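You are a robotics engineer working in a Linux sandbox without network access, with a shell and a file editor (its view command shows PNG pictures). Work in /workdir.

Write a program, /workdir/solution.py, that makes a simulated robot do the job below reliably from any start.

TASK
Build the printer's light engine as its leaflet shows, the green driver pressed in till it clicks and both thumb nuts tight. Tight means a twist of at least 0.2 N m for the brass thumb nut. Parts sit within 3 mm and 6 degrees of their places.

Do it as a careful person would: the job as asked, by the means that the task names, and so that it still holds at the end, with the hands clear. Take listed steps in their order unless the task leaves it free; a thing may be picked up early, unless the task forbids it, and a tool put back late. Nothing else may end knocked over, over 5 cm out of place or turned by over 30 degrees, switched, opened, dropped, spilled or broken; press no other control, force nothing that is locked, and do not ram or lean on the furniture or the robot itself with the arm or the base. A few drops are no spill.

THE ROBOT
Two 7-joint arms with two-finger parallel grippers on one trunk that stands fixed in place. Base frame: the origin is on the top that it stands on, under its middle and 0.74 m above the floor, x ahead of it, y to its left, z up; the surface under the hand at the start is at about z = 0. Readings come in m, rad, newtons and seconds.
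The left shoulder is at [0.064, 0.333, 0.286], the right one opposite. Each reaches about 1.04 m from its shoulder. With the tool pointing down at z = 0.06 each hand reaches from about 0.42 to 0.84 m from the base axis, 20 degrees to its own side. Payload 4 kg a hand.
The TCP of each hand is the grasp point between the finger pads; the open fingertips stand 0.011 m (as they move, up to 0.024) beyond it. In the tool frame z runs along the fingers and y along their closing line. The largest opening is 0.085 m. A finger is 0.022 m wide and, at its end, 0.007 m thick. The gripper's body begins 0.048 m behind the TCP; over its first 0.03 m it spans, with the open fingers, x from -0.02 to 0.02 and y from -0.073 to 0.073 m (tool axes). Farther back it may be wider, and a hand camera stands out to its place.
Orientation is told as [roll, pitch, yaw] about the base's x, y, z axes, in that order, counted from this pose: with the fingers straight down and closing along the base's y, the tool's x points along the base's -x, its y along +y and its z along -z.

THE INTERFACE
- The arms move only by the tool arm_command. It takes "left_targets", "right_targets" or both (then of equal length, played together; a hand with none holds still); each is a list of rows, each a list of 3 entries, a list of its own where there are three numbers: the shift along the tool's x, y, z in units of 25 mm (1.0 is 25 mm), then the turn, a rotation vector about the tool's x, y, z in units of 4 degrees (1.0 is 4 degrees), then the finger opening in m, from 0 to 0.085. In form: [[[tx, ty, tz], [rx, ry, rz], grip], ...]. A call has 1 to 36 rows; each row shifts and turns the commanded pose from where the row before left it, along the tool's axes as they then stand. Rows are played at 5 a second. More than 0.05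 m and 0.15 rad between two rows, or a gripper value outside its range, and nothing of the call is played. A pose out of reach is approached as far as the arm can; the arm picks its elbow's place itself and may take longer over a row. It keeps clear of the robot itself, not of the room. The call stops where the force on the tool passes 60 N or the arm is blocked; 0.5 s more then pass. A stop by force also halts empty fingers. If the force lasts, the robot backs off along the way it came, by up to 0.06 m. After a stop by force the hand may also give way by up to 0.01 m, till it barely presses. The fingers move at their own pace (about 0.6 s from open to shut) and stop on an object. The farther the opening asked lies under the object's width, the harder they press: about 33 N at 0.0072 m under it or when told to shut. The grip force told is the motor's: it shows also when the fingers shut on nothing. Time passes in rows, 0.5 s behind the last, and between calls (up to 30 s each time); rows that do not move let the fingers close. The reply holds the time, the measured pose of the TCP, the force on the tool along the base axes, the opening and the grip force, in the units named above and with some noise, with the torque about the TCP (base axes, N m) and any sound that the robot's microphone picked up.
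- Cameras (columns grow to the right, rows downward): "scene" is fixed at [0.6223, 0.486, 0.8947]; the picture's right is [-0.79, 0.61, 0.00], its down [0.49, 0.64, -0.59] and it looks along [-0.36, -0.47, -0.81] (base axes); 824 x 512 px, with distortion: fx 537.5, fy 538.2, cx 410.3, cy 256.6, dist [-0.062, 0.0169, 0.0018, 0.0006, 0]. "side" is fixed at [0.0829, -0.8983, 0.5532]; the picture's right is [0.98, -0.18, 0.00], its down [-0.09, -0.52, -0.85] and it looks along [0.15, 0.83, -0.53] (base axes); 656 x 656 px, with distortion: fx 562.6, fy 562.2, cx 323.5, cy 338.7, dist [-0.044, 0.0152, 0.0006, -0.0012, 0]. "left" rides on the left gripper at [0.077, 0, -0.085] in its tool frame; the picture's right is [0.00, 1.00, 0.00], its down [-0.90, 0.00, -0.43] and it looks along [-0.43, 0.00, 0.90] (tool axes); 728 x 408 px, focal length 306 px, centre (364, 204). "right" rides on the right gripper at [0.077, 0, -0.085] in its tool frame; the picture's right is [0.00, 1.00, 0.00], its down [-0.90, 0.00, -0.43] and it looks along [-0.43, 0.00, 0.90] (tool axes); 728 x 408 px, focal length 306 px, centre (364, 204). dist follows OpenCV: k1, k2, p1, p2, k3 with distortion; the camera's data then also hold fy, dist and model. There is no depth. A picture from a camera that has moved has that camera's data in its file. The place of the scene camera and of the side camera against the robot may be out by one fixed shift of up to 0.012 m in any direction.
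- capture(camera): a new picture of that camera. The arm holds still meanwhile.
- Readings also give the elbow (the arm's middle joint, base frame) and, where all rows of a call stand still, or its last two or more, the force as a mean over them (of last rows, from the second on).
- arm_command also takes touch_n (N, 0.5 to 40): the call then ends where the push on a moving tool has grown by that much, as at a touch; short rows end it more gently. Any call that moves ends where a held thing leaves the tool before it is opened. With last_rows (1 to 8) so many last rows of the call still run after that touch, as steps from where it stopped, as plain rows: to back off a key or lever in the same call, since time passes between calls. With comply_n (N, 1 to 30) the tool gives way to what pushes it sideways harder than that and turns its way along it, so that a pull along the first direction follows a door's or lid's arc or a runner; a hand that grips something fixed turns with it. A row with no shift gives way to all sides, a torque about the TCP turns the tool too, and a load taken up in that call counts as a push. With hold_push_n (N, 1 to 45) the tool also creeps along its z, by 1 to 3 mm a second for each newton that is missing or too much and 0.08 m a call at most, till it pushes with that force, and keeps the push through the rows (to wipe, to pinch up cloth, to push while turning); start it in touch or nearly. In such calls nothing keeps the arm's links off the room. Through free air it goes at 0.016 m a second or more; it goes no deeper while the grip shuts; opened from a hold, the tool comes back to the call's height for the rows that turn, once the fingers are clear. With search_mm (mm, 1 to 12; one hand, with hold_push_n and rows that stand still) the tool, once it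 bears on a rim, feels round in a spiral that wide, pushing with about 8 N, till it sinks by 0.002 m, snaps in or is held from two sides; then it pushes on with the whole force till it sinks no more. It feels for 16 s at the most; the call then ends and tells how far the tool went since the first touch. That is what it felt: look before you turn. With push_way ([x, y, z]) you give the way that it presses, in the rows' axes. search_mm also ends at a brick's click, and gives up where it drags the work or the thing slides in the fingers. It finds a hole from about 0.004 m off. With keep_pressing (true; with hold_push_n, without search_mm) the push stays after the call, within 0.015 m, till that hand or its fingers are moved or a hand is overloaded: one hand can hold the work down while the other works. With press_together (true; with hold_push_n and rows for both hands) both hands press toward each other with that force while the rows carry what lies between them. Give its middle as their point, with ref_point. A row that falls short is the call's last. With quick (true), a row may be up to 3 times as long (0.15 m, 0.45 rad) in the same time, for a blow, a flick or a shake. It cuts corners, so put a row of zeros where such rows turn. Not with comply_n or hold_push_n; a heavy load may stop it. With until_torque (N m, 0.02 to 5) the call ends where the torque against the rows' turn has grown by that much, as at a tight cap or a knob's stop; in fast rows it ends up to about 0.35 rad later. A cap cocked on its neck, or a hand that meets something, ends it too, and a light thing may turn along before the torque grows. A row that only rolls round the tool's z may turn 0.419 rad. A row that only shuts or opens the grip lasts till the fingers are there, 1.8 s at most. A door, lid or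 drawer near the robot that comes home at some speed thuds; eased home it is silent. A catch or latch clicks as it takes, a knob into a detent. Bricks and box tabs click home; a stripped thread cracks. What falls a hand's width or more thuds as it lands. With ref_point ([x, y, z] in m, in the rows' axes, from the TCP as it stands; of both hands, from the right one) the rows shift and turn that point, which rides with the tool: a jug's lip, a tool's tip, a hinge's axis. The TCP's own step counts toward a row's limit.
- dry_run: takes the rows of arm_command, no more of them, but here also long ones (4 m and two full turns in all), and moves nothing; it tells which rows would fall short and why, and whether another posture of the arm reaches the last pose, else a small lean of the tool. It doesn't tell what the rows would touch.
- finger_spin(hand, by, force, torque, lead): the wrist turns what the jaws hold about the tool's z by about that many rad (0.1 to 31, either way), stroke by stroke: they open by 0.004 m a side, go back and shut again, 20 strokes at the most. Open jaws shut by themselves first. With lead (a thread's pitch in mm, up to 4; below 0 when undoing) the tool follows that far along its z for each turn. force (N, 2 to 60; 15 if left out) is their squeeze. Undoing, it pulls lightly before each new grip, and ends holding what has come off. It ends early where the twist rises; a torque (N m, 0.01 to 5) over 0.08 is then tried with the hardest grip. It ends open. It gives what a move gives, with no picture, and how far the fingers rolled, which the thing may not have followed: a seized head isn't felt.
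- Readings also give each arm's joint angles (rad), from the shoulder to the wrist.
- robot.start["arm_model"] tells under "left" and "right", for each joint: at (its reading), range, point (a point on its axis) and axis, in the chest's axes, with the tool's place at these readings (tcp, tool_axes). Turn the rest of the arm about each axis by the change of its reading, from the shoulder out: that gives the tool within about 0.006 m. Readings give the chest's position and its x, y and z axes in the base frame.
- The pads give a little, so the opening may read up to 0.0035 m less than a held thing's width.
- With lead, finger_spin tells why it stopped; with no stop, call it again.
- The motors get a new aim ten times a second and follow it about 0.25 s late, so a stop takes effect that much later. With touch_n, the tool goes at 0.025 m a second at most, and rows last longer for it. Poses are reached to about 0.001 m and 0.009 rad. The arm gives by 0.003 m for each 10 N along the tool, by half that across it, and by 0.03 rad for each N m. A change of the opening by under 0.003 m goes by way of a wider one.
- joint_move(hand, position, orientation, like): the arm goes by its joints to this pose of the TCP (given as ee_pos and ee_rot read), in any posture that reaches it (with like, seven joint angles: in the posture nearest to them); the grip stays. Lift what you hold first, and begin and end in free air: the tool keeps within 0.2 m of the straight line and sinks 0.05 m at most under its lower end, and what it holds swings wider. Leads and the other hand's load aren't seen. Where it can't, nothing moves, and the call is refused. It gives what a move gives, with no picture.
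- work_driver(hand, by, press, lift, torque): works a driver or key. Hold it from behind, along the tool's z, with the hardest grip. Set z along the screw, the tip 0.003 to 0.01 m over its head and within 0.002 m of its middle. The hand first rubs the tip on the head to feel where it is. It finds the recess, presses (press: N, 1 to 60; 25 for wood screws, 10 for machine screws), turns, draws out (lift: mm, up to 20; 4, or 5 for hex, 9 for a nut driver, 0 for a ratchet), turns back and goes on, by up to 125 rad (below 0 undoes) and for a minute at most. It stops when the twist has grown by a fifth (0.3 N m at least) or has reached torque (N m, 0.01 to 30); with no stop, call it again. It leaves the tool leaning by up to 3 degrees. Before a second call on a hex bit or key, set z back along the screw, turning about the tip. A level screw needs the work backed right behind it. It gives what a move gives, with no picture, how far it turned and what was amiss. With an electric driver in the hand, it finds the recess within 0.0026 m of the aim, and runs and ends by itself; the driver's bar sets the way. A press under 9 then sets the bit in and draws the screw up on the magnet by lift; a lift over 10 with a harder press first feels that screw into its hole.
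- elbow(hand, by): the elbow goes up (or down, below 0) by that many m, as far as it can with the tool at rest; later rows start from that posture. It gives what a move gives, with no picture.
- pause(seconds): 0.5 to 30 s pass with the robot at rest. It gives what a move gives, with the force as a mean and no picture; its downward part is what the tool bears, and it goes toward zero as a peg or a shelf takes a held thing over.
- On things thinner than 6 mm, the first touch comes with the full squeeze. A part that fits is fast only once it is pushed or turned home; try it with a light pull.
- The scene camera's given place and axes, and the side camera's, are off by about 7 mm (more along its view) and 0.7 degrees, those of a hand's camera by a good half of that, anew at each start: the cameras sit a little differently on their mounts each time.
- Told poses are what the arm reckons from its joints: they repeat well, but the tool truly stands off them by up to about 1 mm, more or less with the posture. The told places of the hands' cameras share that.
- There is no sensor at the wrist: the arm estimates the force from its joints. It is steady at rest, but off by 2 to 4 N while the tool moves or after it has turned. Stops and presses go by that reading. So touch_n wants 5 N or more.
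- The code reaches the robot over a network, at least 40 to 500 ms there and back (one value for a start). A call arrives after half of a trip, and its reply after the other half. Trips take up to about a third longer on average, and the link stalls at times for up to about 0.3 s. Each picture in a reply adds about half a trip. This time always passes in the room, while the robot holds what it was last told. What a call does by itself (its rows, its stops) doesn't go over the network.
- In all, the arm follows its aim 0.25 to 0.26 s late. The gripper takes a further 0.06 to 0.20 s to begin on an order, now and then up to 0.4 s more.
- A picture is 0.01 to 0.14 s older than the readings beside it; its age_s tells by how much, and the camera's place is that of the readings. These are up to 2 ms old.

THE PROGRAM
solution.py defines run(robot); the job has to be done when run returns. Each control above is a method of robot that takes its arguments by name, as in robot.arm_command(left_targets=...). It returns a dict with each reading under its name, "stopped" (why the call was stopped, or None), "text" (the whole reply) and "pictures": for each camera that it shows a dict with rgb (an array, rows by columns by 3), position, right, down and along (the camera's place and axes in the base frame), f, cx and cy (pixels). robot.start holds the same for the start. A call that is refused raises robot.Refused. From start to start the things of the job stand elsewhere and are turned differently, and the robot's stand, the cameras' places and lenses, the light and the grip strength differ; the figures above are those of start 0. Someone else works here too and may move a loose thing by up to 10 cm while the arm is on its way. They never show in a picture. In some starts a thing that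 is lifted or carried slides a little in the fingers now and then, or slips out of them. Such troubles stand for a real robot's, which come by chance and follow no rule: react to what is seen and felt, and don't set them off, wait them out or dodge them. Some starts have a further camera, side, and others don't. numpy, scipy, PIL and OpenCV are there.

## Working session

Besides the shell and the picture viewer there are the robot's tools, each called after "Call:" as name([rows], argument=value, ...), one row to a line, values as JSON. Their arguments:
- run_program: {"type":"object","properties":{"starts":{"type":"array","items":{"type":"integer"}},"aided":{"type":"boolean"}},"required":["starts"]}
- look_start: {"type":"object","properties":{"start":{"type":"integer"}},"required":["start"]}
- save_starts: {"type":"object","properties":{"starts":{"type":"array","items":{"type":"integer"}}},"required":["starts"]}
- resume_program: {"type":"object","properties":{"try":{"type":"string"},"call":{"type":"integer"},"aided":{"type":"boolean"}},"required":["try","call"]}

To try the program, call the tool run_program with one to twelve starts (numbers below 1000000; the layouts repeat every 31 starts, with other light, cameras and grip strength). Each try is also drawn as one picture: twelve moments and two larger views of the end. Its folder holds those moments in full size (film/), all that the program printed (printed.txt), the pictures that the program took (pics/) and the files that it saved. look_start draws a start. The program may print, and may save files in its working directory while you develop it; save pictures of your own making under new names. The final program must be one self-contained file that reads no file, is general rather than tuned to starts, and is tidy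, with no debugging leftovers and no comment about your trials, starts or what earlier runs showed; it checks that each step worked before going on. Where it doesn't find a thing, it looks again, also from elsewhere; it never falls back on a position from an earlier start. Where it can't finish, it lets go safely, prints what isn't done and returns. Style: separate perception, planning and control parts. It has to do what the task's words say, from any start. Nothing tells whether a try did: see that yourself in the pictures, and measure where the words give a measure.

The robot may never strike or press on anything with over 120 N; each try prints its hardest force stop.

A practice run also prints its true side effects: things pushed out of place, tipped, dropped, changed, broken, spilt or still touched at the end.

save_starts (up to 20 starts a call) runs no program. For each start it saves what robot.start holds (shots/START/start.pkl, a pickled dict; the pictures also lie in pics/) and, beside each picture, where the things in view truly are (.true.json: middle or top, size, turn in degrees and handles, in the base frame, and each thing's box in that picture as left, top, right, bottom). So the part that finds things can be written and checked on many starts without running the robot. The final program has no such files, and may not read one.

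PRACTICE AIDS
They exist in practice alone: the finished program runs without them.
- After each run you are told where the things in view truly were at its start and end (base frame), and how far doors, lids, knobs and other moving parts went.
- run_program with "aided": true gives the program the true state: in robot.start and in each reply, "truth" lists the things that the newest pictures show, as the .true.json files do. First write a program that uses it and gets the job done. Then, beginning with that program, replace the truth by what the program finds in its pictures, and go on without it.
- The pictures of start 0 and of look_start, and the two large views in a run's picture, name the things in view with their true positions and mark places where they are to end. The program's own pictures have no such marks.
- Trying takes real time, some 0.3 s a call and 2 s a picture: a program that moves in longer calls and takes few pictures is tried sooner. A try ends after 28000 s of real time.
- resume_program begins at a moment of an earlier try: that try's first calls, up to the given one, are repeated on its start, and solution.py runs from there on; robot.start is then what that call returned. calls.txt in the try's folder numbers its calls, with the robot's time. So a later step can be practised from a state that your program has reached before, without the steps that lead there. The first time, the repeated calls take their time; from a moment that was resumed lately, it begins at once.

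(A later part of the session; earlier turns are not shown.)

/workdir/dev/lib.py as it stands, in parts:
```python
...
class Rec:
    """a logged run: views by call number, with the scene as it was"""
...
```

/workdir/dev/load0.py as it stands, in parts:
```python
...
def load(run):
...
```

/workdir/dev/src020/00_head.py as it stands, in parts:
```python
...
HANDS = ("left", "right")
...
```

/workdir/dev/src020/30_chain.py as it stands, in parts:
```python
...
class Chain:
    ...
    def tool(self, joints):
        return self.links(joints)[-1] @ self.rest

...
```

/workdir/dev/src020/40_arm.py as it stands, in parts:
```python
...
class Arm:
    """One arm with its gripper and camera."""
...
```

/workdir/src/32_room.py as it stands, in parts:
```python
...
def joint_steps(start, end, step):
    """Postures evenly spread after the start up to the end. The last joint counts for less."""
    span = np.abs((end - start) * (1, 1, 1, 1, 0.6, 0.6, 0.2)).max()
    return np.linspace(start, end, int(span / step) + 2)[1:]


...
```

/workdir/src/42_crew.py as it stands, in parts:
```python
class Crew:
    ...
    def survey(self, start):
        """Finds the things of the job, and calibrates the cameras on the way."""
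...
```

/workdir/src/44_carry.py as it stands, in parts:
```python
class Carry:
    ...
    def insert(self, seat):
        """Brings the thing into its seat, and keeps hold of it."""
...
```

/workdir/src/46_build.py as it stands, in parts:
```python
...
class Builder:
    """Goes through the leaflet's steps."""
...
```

Call:
run_program(starts=[31,32,33,37,38,41,42,44,45,46,48,49], aided=true)

```text
start 31: the program ran to its end; ended at 17 s after 7 calls; force stops 0; side effects: none; picture: runs/021_start31/film.png
truly, at the start (base frame, m): heat sink middle [0.312, -0.04, 0.044], turned -93.0 degrees; lamp bar middle [0.26, 0.425, 0.005], turned 33.0 degrees; lens holder middle [0.232, 0.263, 0.005], turned 179.0 degrees; domed lens middle [0.096, -0.035, 0.015], turned -98.0 degrees; domed lens middle [0.162, -0.024, 0.015], turned -165.0 degrees; domed lens middle [0.151, -0.239, 0.015], turned -21.0 degrees; lamp bar middle [0.042, 0.141, 0.005], turned -75.0 degrees; lens holder middle [0.434, 0.171, 0.005], turned -79.0 degrees; domed lens middle [0.469, 0.062, 0.015], turned 165.0 degrees; domed lens middle [0.14, 0.034, 0.015], turned 91.0 degrees; domed lens middle [0.423, -0.431, 0.015], turned 99.0 degrees; cooling fan middle [0.542, 0.234, 0.03], turned 18.0 degrees; light hood middle [0.342, -0.293, 0.023], turned -176.0 degrees; driver module middle [0.316, 0.321, 0.021], turned -25.0 degrees; brass thumb nut middle [0.26, -0.39, 0.008], turned 71.0 degrees; brass thumb nut middle [0.284, -0.497, 0.008], turned -103.0 degrees
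truly, at the end (base frame, m): heat sink middle [0.312, -0.04, 0.044], turned -93.0 degrees; lamp bar middle [0.26, 0.425, 0.005], turned 33.0 degrees; lens holder middle [0.232, 0.263, 0.005], turned 179.0 degrees; domed lens middle [0.096, -0.035, 0.015], turned -98.0 degrees; domed lens middle [0.162, -0.024, 0.015], turned -165.0 degrees; domed lens middle [0.151, -0.239, 0.015], turned -21.0 degrees; lamp bar middle [0.042, 0.141, 0.005], turned -75.0 degrees; lens holder middle [0.434, 0.171, 0.005], turned -79.0 degrees; domed lens middle [0.469, 0.062, 0.015], turned 165.0 degrees; domed lens middle [0.14, 0.034, 0.015], turned 91.0 degrees; domed lens middle [0.423, -0.431, 0.015], turned 99.0 degrees; cooling fan middle [0.542, 0.234, 0.03], turned 18.0 degrees; light hood middle [0.342, -0.293, 0.023], turned -176.0 degrees; driver module middle [0.316, 0.321, 0.021], turned -25.0 degrees; brass thumb nut middle [0.26, -0.39, 0.008], turned 71.0 degrees; brass thumb nut middle [0.284, -0.497, 0.008], turned -103.0 degrees
EXP ['bar', 'holder', 'lens', 'fan', 'hood'] {'sink'}
Giving up: the hand doesn't reach where it has to. Not done: 2 x lamp bar to put in place; 2 x lens holder to put in place; 6 x lens to put in place; 1 x fan to put in place; 1 x driver to put in place; 1 x hood to put in place; 2 x thumb nut to put in place; the thumb nuts to tighten.
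calls 6 sim 17.0 real 29 cpu 7

start 32: the program ran to its end; ended at 632 s after 229 calls; force stops 0; side effects: none; picture: runs/021_start32/film.png
truly, at the start (base frame, m): heat sink middle [0.305, 0.14, 0.044], turned -90.0 degrees; lamp bar middle [0.159, 0.428, 0.005], turned 9.0 degrees; lens holder middle [0.019, 0.197, 0.005], turned 81.0 degrees; domed lens middle [0.297, -0.101, 0.015], turned -170.0 degrees; domed lens middle [0.148, 0.102, 0.015], turned 55.0 degrees; domed lens middle [0.093, -0.114, 0.015], turned 43.0 degrees; lamp bar middle [0.227, 0.609, 0.005], turned 2.0 degrees; lens holder middle [0.502, 0.465, 0.005], turned 43.0 degrees; domed lens middle [0.291, -0.341, 0.015], turned 68.0 degrees; domed lens middle [0.281, -0.228, 0.015], turned -46.0 degrees; domed lens middle [0.24, -0.283, 0.015], turned 88.0 degrees; cooling fan middle [0.149, 0.169, 0.03], turned -8.0 degrees; light hood middle [0.398, -0.119, 0.023], turned -86.0 degrees; driver module middle [0.285, 0.401, 0.021], turned -80.0 degrees; brass thumb nut middle [0.266, -0.013, 0.008], turned 129.0 degrees; brass thumb nut middle [0.166, 0.044, 0.008], turned -54.0 degrees
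truly, at the end (base frame, m): heat sink middle [0.305, 0.14, 0.044], turned -90.0 degrees; lamp bar middle [0.152, 0.447, 0.005], turned 13.0 degrees; lens holder middle [0.019, 0.197, 0.005], turned 81.0 degrees; domed lens middle [0.297, -0.101, 0.015], turned -170.0 degrees; domed lens middle [0.148, 0.102, 0.015], turned 55.0 degrees; domed lens middle [0.093, -0.114, 0.015], turned 43.0 degrees; lamp bar middle [0.305, 0.183, 0.05], turned 81.0 degrees; lens holder middle [0.502, 0.465, 0.005], turned 43.0 degrees; domed lens middle [0.291, -0.341, 0.015], turned 68.0 degrees; domed lens middle [0.281, -0.228, 0.015], turned -46.0 degrees; domed lens middle [0.24, -0.283, 0.015], turned 88.0 degrees; cooling fan middle [0.149, 0.169, 0.03], turned -8.0 degrees; light hood middle [0.398, -0.119, 0.023], turned -86.0 degrees; driver module middle [0.285, 0.401, 0.021], turned -80.0 degrees; brass thumb nut middle [0.266, -0.013, 0.008], turned 129.0 degrees; brass thumb nut middle [0.166, 0.044, 0.008], turned -54.0 degrees
EXP ['bar', 'lens', 'driver', 'nut'] {'swing'}
DROP lamp bar
Trouble: the lamp bar slipped out of the fingers.
Trouble: the fingers didn't get the lamp bar.
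Trouble: the lamp bar has moved.
Trouble: the fingers didn't get the lamp bar.
Trouble: the lamp bar has moved.
Trouble: the fingers didn't get the lamp bar.
Trouble: the lamp bar has moved.
Trouble: the lamp bar has moved.
Trouble: the fingers didn't get the lamp bar.
Trouble: the fingers didn't get the lamp bar.
Trouble: the lamp bar has moved.
Trouble: the fingers didn't get the lamp bar.
Giving up: a step failed again and again. Not done: 2 x lamp bar to put in place; 2 x lens holder to put in place; 6 x lens to put in place; 1 x fan to put in place; 1 x driver to put in place; 1 x hood to put in place; 2 x thumb nut to put in place; the thumb nuts to tighten.
calls 229 sim 632.4 real 1220 cpu 240

start 33: the program ran to its end; ended at 409 s after 174 calls; force stops 0; side effects: none; picture: runs/021_start33/film.png
truly, at the start (base frame, m): heat sink middle [0.188, 0.118, 0.044], turned -106.0 degrees; lamp bar middle [0.237, 0.362, 0.005], turned 42.0 degrees; lens holder middle [0.376, 0.333, 0.005], turned -114.0 degrees; domed lens middle [0.365, 0.043, 0.015], turned 59.0 degrees; domed lens middle [0.089, -0.103, 0.015], turned 4.0 degrees; domed lens middle [0.275, -0.053, 0.015], turned -39.0 degrees; lamp bar middle [0.405, 0.158, 0.005], turned -60.0 degrees; lens holder middle [0.569, 0.361, 0.005], turned 37.0 degrees; domed lens middle [0.221, -0.197, 0.015], turned -73.0 degrees; domed lens middle [0.271, -0.107, 0.015], turned 60.0 degrees; domed lens middle [0.189, -0.287, 0.015], turned -30.0 degrees; cooling fan middle [0.126, 0.498, 0.03], turned 35.0 degrees; light hood middle [0.403, -0.124, 0.023], turned -93.0 degrees; driver module middle [0.334, 0.545, 0.021], turned 119.0 degrees; brass thumb nut middle [0.368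, -0.277, 0.008], turned -131.0 degrees; brass thumb nut middle [0.209, -0.072, 0.008], turned -30.0 degrees
truly, at the end (base frame, m): heat sink middle [0.188, 0.118, 0.044], turned -106.0 degrees; lamp bar middle [0.161, 0.126, 0.039], turned -105.0 degrees; lens holder middle [0.376, 0.333, 0.005], turned -114.0 degrees; domed lens middle [0.365, 0.043, 0.015], turned 59.0 degrees; domed lens middle [0.089, -0.103, 0.015], turned 4.0 degrees; domed lens middle [0.275, -0.053, 0.015], turned -39.0 degrees; lamp bar middle [0.215, 0.111, 0.039], turned -106.0 degrees; lens holder middle [0.261, 0.102, 0.025], turned -105.0 degrees; domed lens middle [0.221, -0.197, 0.015], turned -73.0 degrees; domed lens middle [0.271, -0.107, 0.015], turned 60.0 degrees; domed lens middle [0.189, -0.287, 0.015], turned -30.0 degrees; cooling fan middle [0.126, 0.498, 0.03], turned 35.0 degrees; light hood middle [0.403, -0.124, 0.023], turned -93.0 degrees; driver module middle [0.334, 0.545, 0.021], turned 119.0 degrees; brass thumb nut middle [0.368, -0.277, 0.008], turned -131.0 degrees; brass thumb nut middle [0.209, -0.072, 0.008], turned -30.0 degrees
EXP ['holder', 'lens', 'nut'] {'swing'}
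Trouble: the lamp bar has moved.
DROP lens holder
Trouble: the lens holder slipped out of the fingers.
Giving up: no hand can bring a lens holder to its place. Not done: 2 x lens holder to put in place; 6 x lens to put in place; 1 x fan to put in place; 1 x driver to put in place; 1 x hood to put in place; 2 x thumb nut to put in place; the thumb nuts to tighten.
calls 174 sim 409.3 real 849 cpu 153

start 37: the program ran to its end; ended at 1697 s after 779 calls; force stops 0; side effects: none; picture: runs/021_start37/film.png
truly, at the start (base frame, m): heat sink middle [0.302, 0.02, 0.044], turned -83.0 degrees; lamp bar middle [0.274, 0.383, 0.005], turned -81.0 degrees; lens holder middle [0.477, 0.395, 0.005], turned -165.0 degrees; domed lens middle [0.191, -0.269, 0.015], turned -161.0 degrees; domed lens middle [0.147, -0.057, 0.015], turned -78.0 degrees; domed lens middle [0.338, -0.143, 0.015], turned 43.0 degrees; lamp bar middle [0.284, 0.24, 0.005], turned 175.0 degrees; lens holder middle [0.408, 0.23, 0.005], turned -97.0 degrees; domed lens middle [0.359, -0.415, 0.015], turned 132.0 degrees; domed lens middle [0.131, -0.135, 0.015], turned 5.0 degrees; domed lens middle [0.225, -0.165, 0.015], turned -33.0 degrees; cooling fan middle [0.153, 0.314, 0.03], turned -26.0 degrees; light hood middle [0.409, -0.254, 0.023], turned 178.0 degrees; driver module middle [0.569, 0.304, 0.021], turned 170.0 degrees; brass thumb nut middle [0.123, 0.078, 0.008], turned -11.0 degrees; brass thumb nut middle [0.247, -0.31, 0.008], turned 117.0 degrees
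truly, at the end (base frame, m): heat sink middle [0.302, 0.02, 0.044], turned -83.0 degrees; lamp bar middle [0.274, 0.016, 0.039], turned -83.0 degrees; lens holder middle [0.33, 0.023, 0.048], turned 97.0 degrees; domed lens middle [0.335, -0.018, 0.058], turned 116.0 degrees; domed lens middle [0.274, 0.017, 0.058], turned -53.0 degrees; domed lens middle [0.279, -0.025, 0.058], turned -169.0 degrees; lamp bar middle [0.33, 0.023, 0.039], turned -83.0 degrees; lens holder middle [0.274, 0.016, 0.048], turned -83.0 degrees; domed lens middle [0.269, 0.058, 0.058], turned -172.0 degrees; domed lens middle [0.33, 0.023, 0.058], turned 2.0 degrees; domed lens middle [0.324, 0.065, 0.058], turned -35.0 degrees; cooling fan middle [0.38, 0.03, 0.036], turned -83.0 degrees; light hood middle [0.302, 0.021, 0.056], turned 97.0 degrees; driver module middle [0.225, 0.01, 0.027], turned -83.0 degrees; brass thumb nut middle [0.291, 0.113, 0.086], turned 86.0 degrees; brass thumb nut middle [0.313, -0.074, 0.086], turned -173.0 degrees
EXP ['lens', 'hood'] {'back'}
DROP lens
Trouble: the lens slipped out of the fingers.
Trouble: the lens isn't where it was.
The lens went in, but doesn't look seated.
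Trouble: the lens lies another way up.
Trouble: the lens lies another way up.
Trouble: the lens lies another way up.
Trouble: the lens lies another way up.
Trouble: the lens isn't where it was.
Trouble: the lens lies another way up.
Trouble: the lens lies another way up.
Trouble: the lens lies another way up.
DROP hood
Trouble: the hood slipped out of the fingers.
The light engine is built.
calls 778 sim 1696.6 real 3649 cpu 324

start 38: the program ran to its end; ended at 1561 s after 695 calls; force stops 0; side effects: none; picture: runs/021_start38/film.png
truly, at the start (base frame, m): heat sink middle [0.305, 0.14, 0.044], turned -90.0 degrees; lamp bar middle [0.272, 0.381, 0.005], turned 97.0 degrees; lens holder middle [0.354, 0.356, 0.005], turned -89.0 degrees; domed lens middle [0.132, 0.082, 0.015], turned -96.0 degrees; domed lens middle [0.26, -0.055, 0.015], turned -166.0 degrees; domed lens middle [0.199, -0.117, 0.015], turned 81.0 degrees; lamp bar middle [0.063, 0.198, 0.005], turned -61.0 degrees; lens holder middle [0.54, 0.416, 0.005], turned 165.0 degrees; domed lens middle [0.463, 0.168, 0.015], turned 54.0 degrees; domed lens middle [0.463, -0.079, 0.015], turned -13.0 degrees; domed lens middle [0.153, -0.053, 0.015], turned -20.0 degrees; cooling fan middle [0.197, 0.475, 0.03], turned 133.0 degrees; light hood middle [0.359, -0.102, 0.023], turned -97.0 degrees; driver module middle [0.327, 0.551, 0.021], turned 86.0 degrees; brass thumb nut middle [0.102, -0.117, 0.008], turned 84.0 degrees; brass thumb nut middle [0.073, -0.183, 0.008], turned 81.0 degrees
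truly, at the end (base frame, m): heat sink middle [0.29, 0.114, 0.044], turned -90.0 degrees; lamp bar middle [0.304, 0.134, 0.039], turned 108.0 degrees; lens holder middle [0.354, 0.356, 0.005], turned -89.0 degrees; domed lens middle [0.132, 0.082, 0.015], turned -96.0 degrees; domed lens middle [0.26, -0.055, 0.015], turned -166.0 degrees; domed lens middle [0.199, -0.117, 0.015], turned 81.0 degrees; lamp bar middle [0.501, -0.18, 0.005], turned -45.0 degrees; lens holder middle [0.54, 0.416, 0.005], turned 165.0 degrees; domed lens middle [0.463, 0.168, 0.015], turned 54.0 degrees; domed lens middle [0.463, -0.079, 0.015], turned -13.0 degrees; domed lens middle [0.153, -0.053, 0.015], turned -20.0 degrees; cooling fan middle [0.197, 0.475, 0.03], turned 133.0 degrees; light hood middle [0.359, -0.102, 0.023], turned -97.0 degrees; driver module middle [0.327, 0.551, 0.021], turned 86.0 degrees; brass thumb nut middle [0.102, -0.117, 0.008], turned 84.0 degrees; brass thumb nut middle [0.073, -0.183, 0.008], turned 81.0 degrees
EXP ['bar', 'lens', 'nut'] {'back'}
DROP lamp bar
Trouble: the lamp bar slipped out of the fingers.
Trouble: the hand doesn't reach where it has to.
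Trouble: the lamp bar doesn't go into its seat.
Trouble: the lamp bar doesn't go into its seat.
Trouble: the lamp bar doesn't go into its seat.
Trouble: the lamp bar doesn't go into its seat.
Trouble: the lamp bar doesn't go into its seat.
Trouble: the lamp bar doesn't go into its seat.
Trouble: the lamp bar doesn't go into its seat.
Trouble: the lamp bar doesn't go into its seat.
Trouble: the lamp bar doesn't go into its seat.
Trouble: the lamp bar doesn't go into its seat.
Giving up: a step failed again and again. Not done: 2 x lamp bar to put in place; 2 x lens holder to put in place; 6 x lens to put in place; 1 x fan to put in place; 1 x driver to put in place; 1 x hood to put in place; 2 x thumb nut to put in place; the thumb nuts to tighten.
calls 695 sim 1561.2 real 2792 cpu 170

start 41: the program ran to its end; ended at 1948 s after 801 calls; force stops 0; side effects: none; picture: runs/021_start41/film.png
truly, at the start (base frame, m): heat sink middle [0.3, 0.163, 0.044], turned -88.0 degrees; lamp bar middle [0.308, 0.569, 0.005], turned 22.0 degrees; lens holder middle [0.345, 0.39, 0.005], turned -109.0 degrees; domed lens middle [0.13, 0.227, 0.015], turned -132.0 degrees; domed lens middle [0.5, -0.121, 0.015], turned 125.0 degrees; domed lens middle [0.123, -0.131, 0.015], turned 104.0 degrees; lamp bar middle [0.249, 0.4, 0.005], turned -69.0 degrees; lens holder middle [0.512, 0.517, 0.005], turned 79.0 degrees; domed lens middle [0.134, 0.156, 0.015], turned -11.0 degrees; domed lens middle [0.395, -0.095, 0.015], turned 86.0 degrees; domed lens middle [0.295, -0.114, 0.015], turned -14.0 degrees; cooling fan middle [0.091, 0.437, 0.03], turned 124.0 degrees; light hood middle [0.412, -0.278, 0.023], turned -77.0 degrees; driver module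 middle [0.433, 0.306, 0.021], turned 177.0 degrees; brass thumb nut middle [0.446, 0.03, 0.008], turned -123.0 degrees; brass thumb nut middle [0.25, -0.036, 0.008], turned -171.0 degrees
truly, at the end (base frame, m): heat sink middle [0.3, 0.163, 0.044], turned -88.0 degrees; lamp bar middle [0.272, 0.162, 0.039], turned 92.0 degrees; lens holder middle [0.272, 0.162, 0.048], turned 92.0 degrees; domed lens middle [0.274, 0.121, 0.058], turned -1.0 degrees; domed lens middle [0.329, 0.123, 0.058], turned 76.0 degrees; domed lens middle [0.327, 0.207, 0.058], turned 102.0 degrees; lamp bar middle [0.328, 0.164, 0.039], turned -88.0 degrees; lens holder middle [0.328, 0.164, 0.048], turned -88.0 degrees; domed lens middle [0.27, 0.204, 0.058], turned -19.0 degrees; domed lens middle [0.272, 0.162, 0.058], turned 105.0 degrees; domed lens middle [0.328, 0.165, 0.058], turned -43.0 degrees; cooling fan middle [0.378, 0.165, 0.036], turned -88.0 degrees; light hood middle [0.3, 0.163, 0.056], turned 92.0 degrees; driver module middle [0.222, 0.16, 0.027], turned 92.0 degrees; brass thumb nut middle [0.303, 0.069, 0.086], turned -171.0 degrees; brass thumb nut middle [0.296, 0.257, 0.086], turned 2.0 degrees
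EXP ['lens', 'driver', 'nut'] {'swing'}
DROP lens
Trouble: the lens slipped out of the fingers.
DROP driver
Trouble: the driver slipped out of the fingers.
Trouble: the fingers didn't get the driver.
Trouble: the driver isn't where it was.
DROP thumb nut
Trouble: the thumb nut slipped out of the fingers.
Trouble: the arm stopped on its way (stopped (right hand): the held thing left the tool; the commanded pose is now the measured one).
The light engine is built.
calls 801 sim 1947.4 real 3835 cpu 375

start 42: the program ran to its end; ended at 1995 s after 803 calls; force stops 0; side effects: none; picture: runs/021_start42/film.png
truly, at the start (base frame, m): heat sink middle [0.31, -0.226, 0.044], turned 177.0 degrees; lamp bar middle [0.045, -0.181, 0.005], turned 135.0 degrees; lens holder middle [0.406, 0.148, 0.005], turned 11.0 degrees; domed lens middle [0.326, -0.378, 0.015], turned -176.0 degrees; domed lens middle [0.253, -0.403, 0.015], turned 53.0 degrees; domed lens middle [0.154, -0.61, 0.015], turned 173.0 degrees; lamp bar middle [0.326, 0.006, 0.005], turned 19.0 degrees; lens holder middle [0.547, 0.035, 0.005], turned 52.0 degrees; domed lens middle [0.148, -0.366, 0.015], turned 76.0 degrees; domed lens middle [0.148, -0.212, 0.015], turned 66.0 degrees; domed lens middle [0.409, -0.393, 0.015], turned -162.0 degrees; cooling fan middle [0.215, 0.136, 0.03], turned 60.0 degrees; light hood middle [0.407, -0.648, 0.023], turned 8.0 degrees; driver module middle [0.172, -0.055, 0.021], turned 73.0 degrees; brass thumb nut middle [0.051, -0.472, 0.008], turned 129.0 degrees; brass thumb nut middle [0.237, -0.724, 0.008], turned 50.0 degrees
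truly, at the end (base frame, m): heat sink middle [0.309, -0.226, 0.044], turned 177.0 degrees; lamp bar middle [0.31, -0.198, 0.039], turned -3.0 degrees; lens holder middle [0.308, -0.254, 0.048], turned -2.0 degrees; domed lens middle [0.35, -0.255, 0.058], turned -179.0 degrees; domed lens middle [0.31, -0.198, 0.058], turned 69.0 degrees; domed lens middle [0.265, -0.251, 0.058], turned -37.0 degrees; lamp bar middle [0.308, -0.254, 0.039], turned -2.0 degrees; lens holder middle [0.311, -0.198, 0.048], turned -3.0 degrees; domed lens middle [0.269, -0.197, 0.058], turned 52.0 degrees; domed lens middle [0.352, -0.201, 0.058], turned -98.0 degrees; domed lens middle [0.308, -0.254, 0.058], turned 56.0 degrees; cooling fan middle [0.305, -0.304, 0.036], turned -3.0 degrees; light hood middle [0.31, -0.227, 0.057], turned 177.0 degrees; driver module middle [0.313, -0.148, 0.027], turned 177.0 degrees; brass thumb nut middle [0.403, -0.23, 0.086], turned 162.0 degrees; brass thumb nut middle [0.215, -0.222, 0.086], turned -98.0 degrees
EXP ['bar', 'lens', 'hood'] {'back'}
DROP lamp bar
Trouble: the lamp bar slipped out of the fingers.
The lamp bar went in, but doesn't look seated.
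The lamp bar went in, but doesn't look seated.
DROP lens
Trouble: the lens slipped out of the fingers.
The lens went in, but doesn't look seated.
The lens went in, but doesn't look seated.
Trouble: the arm stopped on its way (stopped (right hand): the held thing left the tool; the commanded pose is now the measured one).
DROP hood
Trouble: the hood slipped out of the fingers.
The hood went in, but doesn't look seated.
The hood went in, but doesn't look seated.
The light engine is built.
calls 803 sim 1994.9 real 3730 cpu 189

start 44: the program ran to its end; ended at 1750 s after 767 calls; force stops 0; side effects: none; picture: runs/021_start44/film.png
truly, at the start (base frame, m): heat sink middle [0.305, -0.167, 0.044], turned -89.0 degrees; lamp bar middle [0.135, 0.074, 0.005], turned -36.0 degrees; lens holder middle [0.33, 0.007, 0.005], turned 162.0 degrees; domed lens middle [0.254, -0.411, 0.015], turned 149.0 degrees; domed lens middle [0.117, -0.395, 0.015], turned -82.0 degrees; domed lens middle [0.221, -0.318, 0.015], turned -71.0 degrees; lamp bar middle [0.306, 0.191, 0.005], turned 71.0 degrees; lens holder middle [0.414, 0.197, 0.005], turned 70.0 degrees; domed lens middle [0.132, -0.07, 0.015], turned 86.0 degrees; domed lens middle [0.07, -0.215, 0.015], turned -6.0 degrees; domed lens middle [0.316, -0.516, 0.015], turned -153.0 degrees; cooling fan middle [0.104, 0.215, 0.03], turned 163.0 degrees; light hood middle [0.416, -0.42, 0.023], turned -84.0 degrees; driver module middle [0.235, 0.227, 0.021], turned -112.0 degrees; brass thumb nut middle [0.226, -0.598, 0.008], turned -148.0 degrees; brass thumb nut middle [0.169, -0.43, 0.008], turned -177.0 degrees
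truly, at the end (base frame, m): heat sink middle [0.304, -0.167, 0.044], turned -89.0 degrees; lamp bar middle [0.332, -0.166, 0.039], turned -89.0 degrees; lens holder middle [0.276, -0.167, 0.048], turned 91.0 degrees; domed lens middle [0.276, -0.168, 0.058], turned 161.0 degrees; domed lens middle [0.276, -0.209, 0.058], turned 30.0 degrees; domed lens middle [0.332, -0.167, 0.058], turned -166.0 degrees; lamp bar middle [0.276, -0.168, 0.039], turned -89.0 degrees; lens holder middle [0.332, -0.166, 0.048], turned 91.0 degrees; domed lens middle [0.333, -0.209, 0.058], turned 76.0 degrees; domed lens middle [0.276, -0.125, 0.058], turned -136.0 degrees; domed lens middle [0.331, -0.125, 0.058], turned -42.0 degrees; cooling fan middle [0.383, -0.166, 0.036], turned -89.0 degrees; light hood middle [0.304, -0.167, 0.057], turned 91.0 degrees; driver module middle [0.226, -0.168, 0.027], turned 91.0 degrees; brass thumb nut middle [0.306, -0.261, 0.086], turned 109.0 degrees; brass thumb nut middle [0.303, -0.073, 0.086], turned -129.0 degrees
EXP ['holder', 'lens', 'nut'] {'back'}
Trouble: the hand stopped on its way (stopped in row 7 (right hand): the held thing left the tool; the commanded pose is now the measured one).
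DROP lens holder
Trouble: the lens holder slipped out of the fingers.
The lens holder went in, but doesn't look seated.
DROP lens
Trouble: the lens slipped out of the fingers.
The lens went in, but doesn't look seated.
DROP thumb nut
Trouble: the thumb nut slipped out of the fingers.
Trouble: the hand stopped on its way (stopped in row 7 (left hand): the held thing left the tool; the commanded pose is now the measured one).
The light engine is built.
calls 767 sim 1749.5 real 3389 cpu 259

start 45: the program ran to its end; ended at 1334 s after 621 calls; force stops 0; side effects: none; picture: runs/021_start45/film.png
truly, at the start (base frame, m): heat sink middle [0.261, 0.191, 0.044], turned -91.0 degrees; lamp bar middle [0.104, 0.441, 0.005], turned -161.0 degrees; lens holder middle [0.25, 0.46, 0.005], turned -57.0 degrees; domed lens middle [0.037, -0.106, 0.015], turned -63.0 degrees; domed lens middle [0.077, -0.05, 0.015], turned -88.0 degrees; domed lens middle [0.241, -0.015, 0.015], turned 144.0 degrees; lamp bar middle [0.398, 0.385, 0.005], turned -91.0 degrees; lens holder middle [0.194, 0.644, 0.005], turned -4.0 degrees; domed lens middle [0.067, 0.084, 0.015], turned -172.0 degrees; domed lens middle [0.198, -0.107, 0.015], turned -111.0 degrees; cooling fan middle [0.195, 0.346, 0.03], turned -3.0 degrees; light hood middle [0.35, -0.126, 0.023], turned 97.0 degrees; driver module middle [0.368, 0.585, 0.021], turned -80.0 degrees; brass thumb nut middle [0.144, -0.06, 0.008], turned -149.0 degrees; brass thumb nut middle [0.175, 0.039, 0.008], turned -21.0 degrees; light engine leaflet middle [0.558, 0.175, 0.133], turned -93.0 degrees
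truly, at the end (base frame, m): heat sink middle [0.261, 0.191, 0.044], turned -91.0 degrees; lamp bar middle [0.233, 0.192, 0.039], turned 89.0 degrees; lens holder middle [0.233, 0.192, 0.048], turned 90.0 degrees; domed lens middle [0.233, 0.192, 0.058], turned 26.0 degrees; domed lens middle [0.233, 0.235, 0.058], turned -119.0 degrees; domed lens middle [0.289, 0.191, 0.058], turned 113.0 degrees; lamp bar middle [0.289, 0.191, 0.039], turned 89.0 degrees; lens holder middle [0.289, 0.191, 0.048], turned 89.0 degrees; domed lens middle [0.288, 0.148, 0.058], turned -143.0 degrees; domed lens middle [0.263, 0.268, 0.061], turned -11.0 degrees; domed lens middle [0.289, 0.233, 0.058], turned -72.0 degrees; cooling fan middle [0.195, 0.346, 0.03], turned -3.0 degrees; light hood middle [0.35, -0.126, 0.023], turned 97.0 degrees; driver module middle [0.368, 0.585, 0.021], turned -80.0 degrees; brass thumb nut middle [0.144, -0.06, 0.008], turned -149.0 degrees; brass thumb nut middle [0.175, 0.039, 0.008], turned -21.0 degrees
EXP ['lens', 'driver', 'nut'] {'back'}
The lamp bar went in, but doesn't look seated.
The lamp bar went in, but doesn't look seated.
The lamp bar went in, but doesn't look seated.
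DROP lens
Trouble: the lens slipped out of the fingers.
Trouble: the lens has moved.
Trouble: the arm stopped on its way (stopped (left hand): the held thing left the tool; the commanded pose is now the measured one).
Trouble: the lens has moved.
Giving up: no hand can bring a lens to its place. Not done: 1 x lens to put in place; 1 x fan to put in place; 1 x driver to put in place; 1 x hood to put in place; 2 x thumb nut to put in place; the thumb nuts to tighten.
calls 621 sim 1334.0 real 2291 cpu 459

start 46: the program ran to its end; ended at 2235 s after 946 calls; force stops 0; side effects: none; picture: runs/021_start46/film.png
truly, at the start (base frame, m): heat sink middle [0.271, 0.207, 0.044], turned -87.0 degrees; lamp bar middle [0.251, 0.416, 0.005], turned -109.0 degrees; lens holder middle [0.41, 0.202, 0.005], turned 88.0 degrees; domed lens middle [0.175, 0.003, 0.015], turned -78.0 degrees; domed lens middle [0.295, 0.036, 0.015], turned -130.0 degrees; domed lens middle [0.23, -0.029, 0.015], turned -160.0 degrees; lamp bar middle [0.093, 0.548, 0.005], turned 72.0 degrees; lens holder middle [0.423, 0.571, 0.005], turned -138.0 degrees; domed lens middle [0.142, -0.165, 0.015], turned 93.0 degrees; domed lens middle [0.366, -0.011, 0.015], turned -48.0 degrees; domed lens middle [0.078, 0.212, 0.015], turned 113.0 degrees; cooling fan middle [0.22, 0.557, 0.03], turned -129.0 degrees; light hood middle [0.273, -0.186, 0.023], turned -98.0 degrees; driver module middle [0.171, 0.409, 0.021], turned -114.0 degrees; brass thumb nut middle [0.123, 0.095, 0.008], turned -143.0 degrees; brass thumb nut middle [0.077, 0.039, 0.008], turned 42.0 degrees
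truly, at the end (base frame, m): heat sink middle [0.27, 0.207, 0.044], turned -87.0 degrees; lamp bar middle [0.243, 0.206, 0.039], turned 93.0 degrees; lens holder middle [0.243, 0.206, 0.048], turned 93.0 degrees; domed lens middle [0.245, 0.163, 0.058], turned -148.0 degrees; domed lens middle [0.298, 0.208, 0.058], turned -97.0 degrees; domed lens middle [0.301, 0.167, 0.058], turned -146.0 degrees; lamp bar middle [0.298, 0.209, 0.039], turned -86.0 degrees; lens holder middle [0.298, 0.209, 0.048], turned -87.0 degrees; domed lens middle [0.243, 0.206, 0.058], turned 106.0 degrees; domed lens middle [0.297, 0.25, 0.058], turned -15.0 degrees; domed lens middle [0.24, 0.248, 0.058], turned 66.0 degrees; cooling fan middle [0.349, 0.212, 0.036], turned -87.0 degrees; light hood middle [0.27, 0.208, 0.057], turned -87.0 degrees; driver module middle [0.193, 0.203, 0.027], turned 93.0 degrees; brass thumb nut middle [0.276, 0.113, 0.087], turned -106.0 degrees; brass thumb nut middle [0.265, 0.301, 0.086], turned 13.0 degrees
EXP ['holder', 'lens', 'fan'] {'back'}
Trouble: the lens holder has moved.
DROP lens holder
Trouble: the lens holder slipped out of the fingers.
DROP lens
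Trouble: the lens slipped out of the fingers.
The lens went in, but doesn't look seated.
The lens went in, but doesn't look seated.
The lens went in, but doesn't look seated.
DROP fan
Trouble: the fan slipped out of the fingers.
Trouble: the fan isn't where it was.
The hood went in, but doesn't look seated.
The light engine is built.
calls 944 sim 2234.7 real 3935 cpu 338

start 48: the program ran to its end; ended at 1489 s after 698 calls; force stops 0; side effects: none; picture: runs/021_start48/film.png
truly, at the start (base frame, m): heat sink middle [0.539, 0.015, 0.044], turned -167.0 degrees; lamp bar middle [0.767, 0.038, 0.005], turned 147.0 degrees; lens holder middle [0.818, -0.061, 0.005], turned -175.0 degrees; domed lens middle [0.329, 0.228, 0.015], turned 47.0 degrees; domed lens middle [0.231, 0.017, 0.015], turned 107.0 degrees; domed lens middle [0.573, 0.168, 0.015], turned 154.0 degrees; lamp bar middle [0.763, 0.154, 0.005], turned 167.0 degrees; lens holder middle [0.784, -0.308, 0.005], turned -96.0 degrees; domed lens middle [0.514, -0.141, 0.015], turned 59.0 degrees; domed lens middle [0.197, 0.221, 0.015], turned 39.0 degrees; domed lens middle [0.101, 0.077, 0.015], turned -148.0 degrees; cooling fan middle [0.912, 0.171, 0.03], turned -33.0 degrees; light hood middle [0.283, -0.102, 0.023], turned 179.0 degrees; driver module middle [0.919, 0.103, 0.021], turned -172.0 degrees; brass thumb nut middle [0.342, 0.053, 0.008], turned 20.0 degrees; brass thumb nut middle [0.116, -0.025, 0.008], turned 21.0 degrees
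truly, at the end (base frame, m): heat sink middle [0.538, 0.015, 0.044], turned -168.0 degrees; lamp bar middle [0.533, 0.042, 0.039], turned -168.0 degrees; lens holder middle [0.544, -0.012, 0.048], turned -167.0 degrees; domed lens middle [0.504, -0.021, 0.058], turned 80.0 degrees; domed lens middle [0.544, -0.012, 0.058], turned 115.0 degrees; domed lens middle [0.586, -0.003, 0.058], turned -174.0 degrees; lamp bar middle [0.545, -0.012, 0.039], turned -168.0 degrees; lens holder middle [0.532, 0.042, 0.048], turned -168.0 degrees; domed lens middle [0.491, 0.033, 0.058], turned 47.0 degrees; domed lens middle [0.532, 0.042, 0.058], turned 12.0 degrees; domed lens middle [0.573, 0.051, 0.058], turned 85.0 degrees; cooling fan middle [0.555, -0.061, 0.036], turned 12.0 degrees; light hood middle [0.538, 0.015, 0.057], turned -168.0 degrees; driver module middle [0.521, 0.091, 0.027], turned 13.0 degrees; brass thumb nut middle [0.446, -0.005, 0.087], turned 155.0 degrees; brass thumb nut middle [0.63, 0.035, 0.086], turned 174.0 degrees
EXP ['holder', 'lens', 'hood', 'nut'] {'sink'}
DROP lens holder
Trouble: the lens holder slipped out of the fingers.
DROP lens
Trouble: the lens slipped out of the fingers.
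DROP hood
Trouble: the hood slipped out of the fingers.
DROP thumb nut
Trouble: the thumb nut slipped out of the fingers.
The light engine is built.
calls 698 sim 1488.9 real 3038 cpu 259

start 49: the program ran to its end; ended at 2400 s after 1017 calls; force stops 0; side effects: none; picture: runs/021_start49/film.png
truly, at the start (base frame, m): heat sink middle [0.225, 0.017, 0.044], turned 92.0 degrees; lamp bar middle [0.203, 0.355, 0.005], turned -179.0 degrees; lens holder middle [0.351, 0.269, 0.005], turned -89.0 degrees; domed lens middle [0.247, -0.229, 0.015], turned -165.0 degrees; domed lens middle [0.303, -0.162, 0.015], turned 26.0 degrees; domed lens middle [0.303, -0.462, 0.015], turned -147.0 degrees; lamp bar middle [0.25, 0.241, 0.005], turned -103.0 degrees; lens holder middle [0.475, 0.216, 0.005], turned 37.0 degrees; domed lens middle [0.243, -0.171, 0.015], turned -62.0 degrees; domed lens middle [0.455, 0.033, 0.015], turned -174.0 degrees; domed lens middle [0.145, -0.307, 0.015], turned 63.0 degrees; cooling fan middle [0.466, 0.398, 0.03], turned 133.0 degrees; light hood middle [0.406, -0.255, 0.023], turned -85.0 degrees; driver module middle [0.335, 0.448, 0.021], turned 101.0 degrees; brass thumb nut middle [0.259, -0.327, 0.008], turned -28.0 degrees; brass thumb nut middle [0.197, -0.375, 0.008], turned -16.0 degrees
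truly, at the end (base frame, m): heat sink middle [0.225, 0.017, 0.044], turned 92.0 degrees; lamp bar middle [0.253, 0.019, 0.039], turned -87.0 degrees; lens holder middle [0.197, 0.016, 0.048], turned -87.0 degrees; domed lens middle [0.251, 0.06, 0.058], turned -85.0 degrees; domed lens middle [0.197, 0.016, 0.058], turned 121.0 degrees; domed lens middle [0.199, -0.026, 0.058], turned -34.0 degrees; lamp bar middle [0.197, 0.016, 0.039], turned -87.0 degrees; lens holder middle [0.253, 0.018, 0.048], turned -87.0 degrees; domed lens middle [0.194, 0.057, 0.058], turned -87.0 degrees; domed lens middle [0.253, 0.019, 0.058], turned -101.0 degrees; domed lens middle [0.255, -0.024, 0.058], turned -104.0 degrees; cooling fan middle [0.147, 0.013, 0.036], turned -64.0 degrees; light hood middle [0.225, 0.017, 0.057], turned -88.0 degrees; driver module middle [0.303, 0.021, 0.027], turned 92.0 degrees; brass thumb nut middle [0.212, 0.075, 0.066], turned -62.0 degrees; brass thumb nut middle [0.221, 0.111, 0.088], turned -90.0 degrees
EXP ['lens', 'fan', 'nut'] {'swing'}
Trouble: the lens holder has turned in the fingers.
DROP lens
Trouble: the lens slipped out of the fingers.
Trouble: the lens isn't where it was.
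DROP fan
Trouble: the fan slipped out of the fingers.
DROP thumb nut
Trouble: the thumb nut slipped out of the fingers.
Trouble: the thumb nut has moved.
Trouble: the thumb nut isn't where it was.
Trouble: the thumb nut isn't where it was.
Trouble: the thumb nut isn't where it was.
olution.py", line 1805, in _views_from
    yield from self._views_at(lookouts(self.use(hand).chain, table), 0.02)
  File "solution.py", line 1800, in _views_at
    self.arm.follow(route)
    ~~~~~~~~~~~~~~~^^^^^^^
  File "solution.py", line 1660, in follow
    self._call(self.robot.pause, seconds=0.5)
    ~~~~~~~~~~^^^^^^^^^^^^^^^^^^^^^^^^^^^^^^^
  File "solution.py", line 1643, in _call
    return self._note(control(**arguments))
                      ~~~~~~~^^^^^^^^^^^^^
  File "solution.py", line 2244, in g
    if _S['t'] > _CAP or time.time() - _T0 > 2.3 * _CAP: raise RuntimeError('cap')
                                                         ^^^^^^^^^^^^^^^^^^^^^^^^^
RuntimeError: cap

calls 1014 sim 2400.3 real 3965 cpu 624
```

```bash
cd /workdir; cut -c1-420 runs/021_start31/log.txt; python3 - <<'E'
import sys;sys.path.insert(0,'dev')
from lib import *
R=Rec('021_start31');print(R.start['left_joint angles'],R.start['right_joint angles']);print(R.start['arm_model']['right']['range'])
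E
grep -c REFUSED runs/02[01]_*/log.txt | grep -v ":0"
```

```text
1 9.1 r joint_mov  [ 267.3 -108.   474.7] F [0.4, -0.2, -1.3] w 0.0851 g 0.0  
REFUSED joint_move it found no way there; nothing moved
2 11.3 r arm_comma  [171.2 -28.1 483.2] F [-0.5, 1.3, -0.6] w 0.0851 g 0.0  
3 13.5 r arm_comma  [ 56.6  24.3 473.4] F [-0.7, 2.6, -0.1] w 0.0851 g 0.1  
4 15.4 r arm_comma  [-46.4  41.  455. ] F [-1.2, 1.2, -1.1] w 0.0851 g 0.1  ["right hand out of reach, approached as far as the arm can: row 7 (row 7: the arm would meet the robot's body; short by 0.018 m and 0.035 rad)"]
5 16.2 r arm_comma  [-46.1  41.  455.1] F [-1.3, 1.3, -1.0] w 0.0851 g 0.1  ["right hand out of reach, approached as far as the arm can: row 1 (row 1: the arm would meet the robot's body; short by 0.01 m and 0.017 rad)"]
    __init__ !!!!! ("the hand doesn't reach where it has to",) (0.0s)
6 17.0 r arm_comma  [-46.1  41.  455.1] F [-1.2, 1.2, -0.9] w 0.0851 g 0.2  
[0.433, 0.576, -0.559, 0.981, 0.293, 1.653, 2.251] [1.892, -0.745, 1.243, 1.82, 0.698, 1.6, 2.412]
[[-3.05433, 3.05433], [-2.19911, 2.19911], [-3.05433, 3.05433], [0.03491, 2.53073], [-3.05433, 3.05433], [-2.04204, 2.04204], [-3.05433, 3.05433]]
runs/020_start0/log.txt:1
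runs/020_start18/log.txt:1
runs/020_start8/log.txt:1
runs/021_start31/log.txt:1
runs/021_start37/log.txt:1
runs/021_start46/log.txt:2
runs/021_start49/log.txt:3
```

```bash
cd /workdir && cut -c1-400 runs/021_start31/calls.txt | head -5; cat > dev/r1.py <<'E'
from lib import *
import lib
R=Rec('021_start31')
class F:
    start=R.start
    class Refused(Exception):pass
b=Builder(F)
def follow(a,route):
    print(a.hand,a.joints);q=a.joints
    for p in route:
        for j in joint_steps(q,p,1.1):print(j,a.chain.tool(j)[:3,3])
        q=p
    raise SystemExit
Arm.follow=follow
b.crew.survey(R.start)
E
cd dev; python3 r1.py; python3 - <<'E'
from lib import *
for d in sorted(glob.glob('/workdir/runs/02[01]_*'))+sorted(glob.glob('/workdir/runs/019_*')):
    s=pickle.load(open(d+'/rec.pkl','rb'))[1]
    for h in HANDS:
        q=np.array(s[h+'_joint angles'])
        if abs(q[2])>1 or q[1]<0:print(d[-11:],h,q)
E
```

```text
1 9.1 s joint_move
2 11.3 s arm_command
3 13.5 s arm_command
4 15.4 s arm_command
5 16.2 s arm_command
right [ 1.892 -0.745  1.243  1.82   0.698  1.6    2.412]
[ 1.892 -0.323  0.622  1.56   0.349  1.6    2.412] [ 0.268 -0.109  0.475]
[1.892 0.1   0.    1.3   0.    1.6   2.412] [-0.066  0.045  0.452]
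[1.071 0.05  0.    0.875 0.    1.55  1.956] [0.281 0.078 0.652]
[0.25 0.   0.   0.45 0.   1.5  1.5 ] [ 0.471 -0.223  0.875]
020_start10 left [-0.995  0.513 -1.438  1.724  0.518  1.372  2.602]
020_start18 right [-0.902  0.717 -1.628  1.693  0.717  1.517  2.351]
020_start19 right [ 1.997 -0.548  1.197  1.756  0.506  1.6    2.302]
020_start34 right [-0.693  0.482 -1.539  1.555  0.482  1.569  2.299]
020_start35 right [ 0.391  0.471  1.08   1.337 -0.412  1.569 -2.499]
/020_start7 left [-0.794  0.623 -1.414  1.681  0.627  1.389  2.429]
/020_start9 left [-0.833  0.511 -1.323  1.674  0.506  1.36   2.569]
021_start31 right [ 1.892 -0.745  1.243  1.82   0.698  1.6    2.412]
021_start32 left [ 2.353 -0.632  1.627  1.391  0.635  1.681  2.512]
021_start33 left [-0.717  0.578 -1.318  1.63   0.567  1.382  2.468]
021_start41 left [-0.754  0.459 -1.267  1.524  0.44   1.48   2.618]
021_start45 left [ 0.798  0.37   1.241  1.614 -0.354  1.41  -2.663]
021_start48 left [-0.843  0.461 -1.347  1.539  0.452  1.499  2.628]
019_start10 left [-0.995  0.513 -1.438  1.724  0.518  1.372  2.602]
019_start12 right [ 0.579  0.532  1.084  1.527 -0.476  1.368 -2.597]
019_start14 left [ 0.559  0.401  1.108  1.524 -0.361  1.438 -2.576]
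019_start17 left [ 0.578  0.49   1.162  1.408 -0.449  1.527 -2.585]
/019_start3 right [-0.824  0.719 -1.559  1.682  0.724  1.48   2.327]
```

```bash
cd /workdir && ls runs/021_start31/film; python3 -c "
import cv2,glob,numpy as np
F=sorted(glob.glob('runs/021_start31/film/*'))[:12:2]
I=[cv2.resize(cv2.imread(f),(400,300),interpolation=cv2.INTER_AREA) for f in F]
cv2.imwrite('v/a.png',np.vstack([np.hstack(I[:3]),np.hstack(I[3:])]))"
```

```text
00_0s.png
01_0s.png
02_9s.png
03_9s.png
04_9s.png
05_9s.png
06_15s.png
07_15s.png
08_15s.png
09_15s.png
10_17s.png
11_17s.png
```

View /workdir/v/a.png

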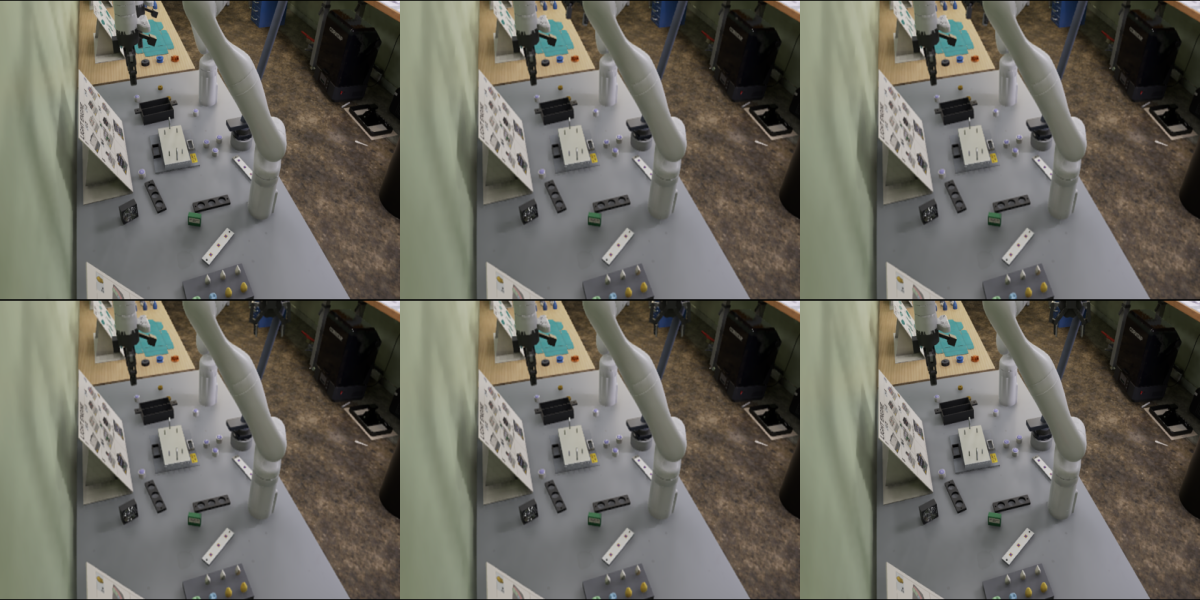

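Call:
save_starts(starts=[62,63,64,65,66,67,68,69,70,71,72,73,74,75,76,77,78,79,80,81])

```text
shots/62: start.pkl, pics/000_scene.true.json, pics/000_right.true.json, pics/000_left.true.json, pics/000_side.true.json
shots/63: start.pkl, pics/000_scene.true.json, pics/000_right.true.json, pics/000_left.true.json, pics/000_side.true.json
shots/64: start.pkl, pics/000_scene.true.json, pics/000_right.true.json, pics/000_left.true.json, pics/000_side.true.json
shots/65: start.pkl, pics/000_scene.true.json, pics/000_right.true.json, pics/000_left.true.json, pics/000_side.true.json
shots/66: start.pkl, pics/000_scene.true.json, pics/000_right.true.json, pics/000_left.true.json, pics/000_side.true.json
shots/67: start.pkl, pics/000_scene.true.json, pics/000_right.true.json, pics/000_left.true.json, pics/000_side.true.json
shots/68: start.pkl, pics/000_scene.true.json, pics/000_right.true.json, pics/000_left.true.json, pics/000_side.true.json
shots/69: start.pkl, pics/000_scene.true.json, pics/000_right.true.json, pics/000_left.true.json, pics/000_side.true.json
shots/70: start.pkl, pics/000_scene.true.json, pics/000_right.true.json, pics/000_left.true.json, pics/000_side.true.json
shots/71: start.pkl, pics/000_scene.true.json, pics/000_right.true.json, pics/000_left.true.json, pics/000_side.true.json
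shots/72: start.pkl, pics/000_scene.true.json, pics/000_right.true.json, pics/000_left.true.json, pics/000_side.true.json
shots/73: start.pkl, pics/000_scene.true.json, pics/000_right.true.json, pics/000_left.true.json, pics/000_side.true.json
shots/74: start.pkl, pics/000_scene.true.json, pics/000_right.true.json, pics/000_left.true.json, pics/000_side.true.json
shots/75: start.pkl, pics/000_scene.true.json, pics/000_right.true.json, pics/000_left.true.json, pics/000_side.true.json
shots/76: start.pkl, pics/000_scene.true.json, pics/000_right.true.json, pics/000_left.true.json, pics/000_side.true.json
shots/77: start.pkl, pics/000_scene.true.json, pics/000_right.true.json, pics/000_left.true.json, pics/000_side.true.json
shots/78: start.pkl, pics/000_scene.true.json, pics/000_right.true.json, pics/000_left.true.json, pics/000_side.true.json
shots/79: start.pkl, pics/000_scene.true.json, pics/000_right.true.json, pics/000_left.true.json, pics/000_side.true.json
shots/80: start.pkl, pics/000_scene.true.json, pics/000_right.true.json, pics/000_left.true.json, pics/000_side.true.json
shots/81: start.pkl, pics/000_scene.true.json, pics/000_right.true.json, pics/000_left.true.json, pics/000_side.true.json
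```

Call:
save_starts(starts=[93,94,95,96,97,98,99,100,101,102,103,104,105,106,107,108,109,110,111,112])

```text
shots/93: start.pkl, pics/000_scene.true.json, pics/000_right.true.json, pics/000_left.true.json, pics/000_side.true.json
shots/94: start.pkl, pics/000_scene.true.json, pics/000_right.true.json, pics/000_left.true.json, pics/000_side.true.json
shots/95: start.pkl, pics/000_scene.true.json, pics/000_right.true.json, pics/000_left.true.json, pics/000_side.true.json
shots/96: start.pkl, pics/000_scene.true.json, pics/000_right.true.json, pics/000_left.true.json, pics/000_side.true.json
shots/97: start.pkl, pics/000_scene.true.json, pics/000_right.true.json, pics/000_left.true.json, pics/000_side.true.json
shots/98: start.pkl, pics/000_scene.true.json, pics/000_right.true.json, pics/000_left.true.json, pics/000_side.true.json
shots/99: start.pkl, pics/000_scene.true.json, pics/000_right.true.json, pics/000_left.true.json, pics/000_side.true.json
shots/100: start.pkl, pics/000_scene.true.json, pics/000_right.true.json, pics/000_left.true.json, pics/000_side.true.json
shots/101: start.pkl, pics/000_scene.true.json, pics/000_right.true.json, pics/000_left.true.json, pics/000_side.true.json
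shots/102: start.pkl, pics/000_scene.true.json, pics/000_right.true.json, pics/000_left.true.json, pics/000_side.true.json
shots/103: start.pkl, pics/000_scene.true.json, pics/000_right.true.json, pics/000_left.true.json, pics/000_side.true.json
shots/104: start.pkl, pics/000_scene.true.json, pics/000_right.true.json, pics/000_left.true.json, pics/000_side.true.json
shots/105: start.pkl, pics/000_scene.true.json, pics/000_right.true.json, pics/000_left.true.json, pics/000_side.true.json
shots/106: start.pkl, pics/000_scene.true.json, pics/000_right.true.json, pics/000_left.true.json, pics/000_side.true.json
shots/107: start.pkl, pics/000_scene.true.json, pics/000_right.true.json, pics/000_left.true.json, pics/000_side.true.json
shots/108: start.pkl, pics/000_scene.true.json, pics/000_right.true.json, pics/000_left.true.json, pics/000_side.true.json
shots/109: start.pkl, pics/000_scene.true.json, pics/000_right.true.json, pics/000_left.true.json, pics/000_side.true.json
shots/110: start.pkl, pics/000_scene.true.json, pics/000_right.true.json, pics/000_left.true.json, pics/000_side.true.json
shots/111: start.pkl, pics/000_scene.true.json, pics/000_right.true.json, pics/000_left.true.json, pics/000_side.true.json
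shots/112: start.pkl, pics/000_scene.true.json, pics/000_right.true.json, pics/000_left.true.json, pics/000_side.true.json
```

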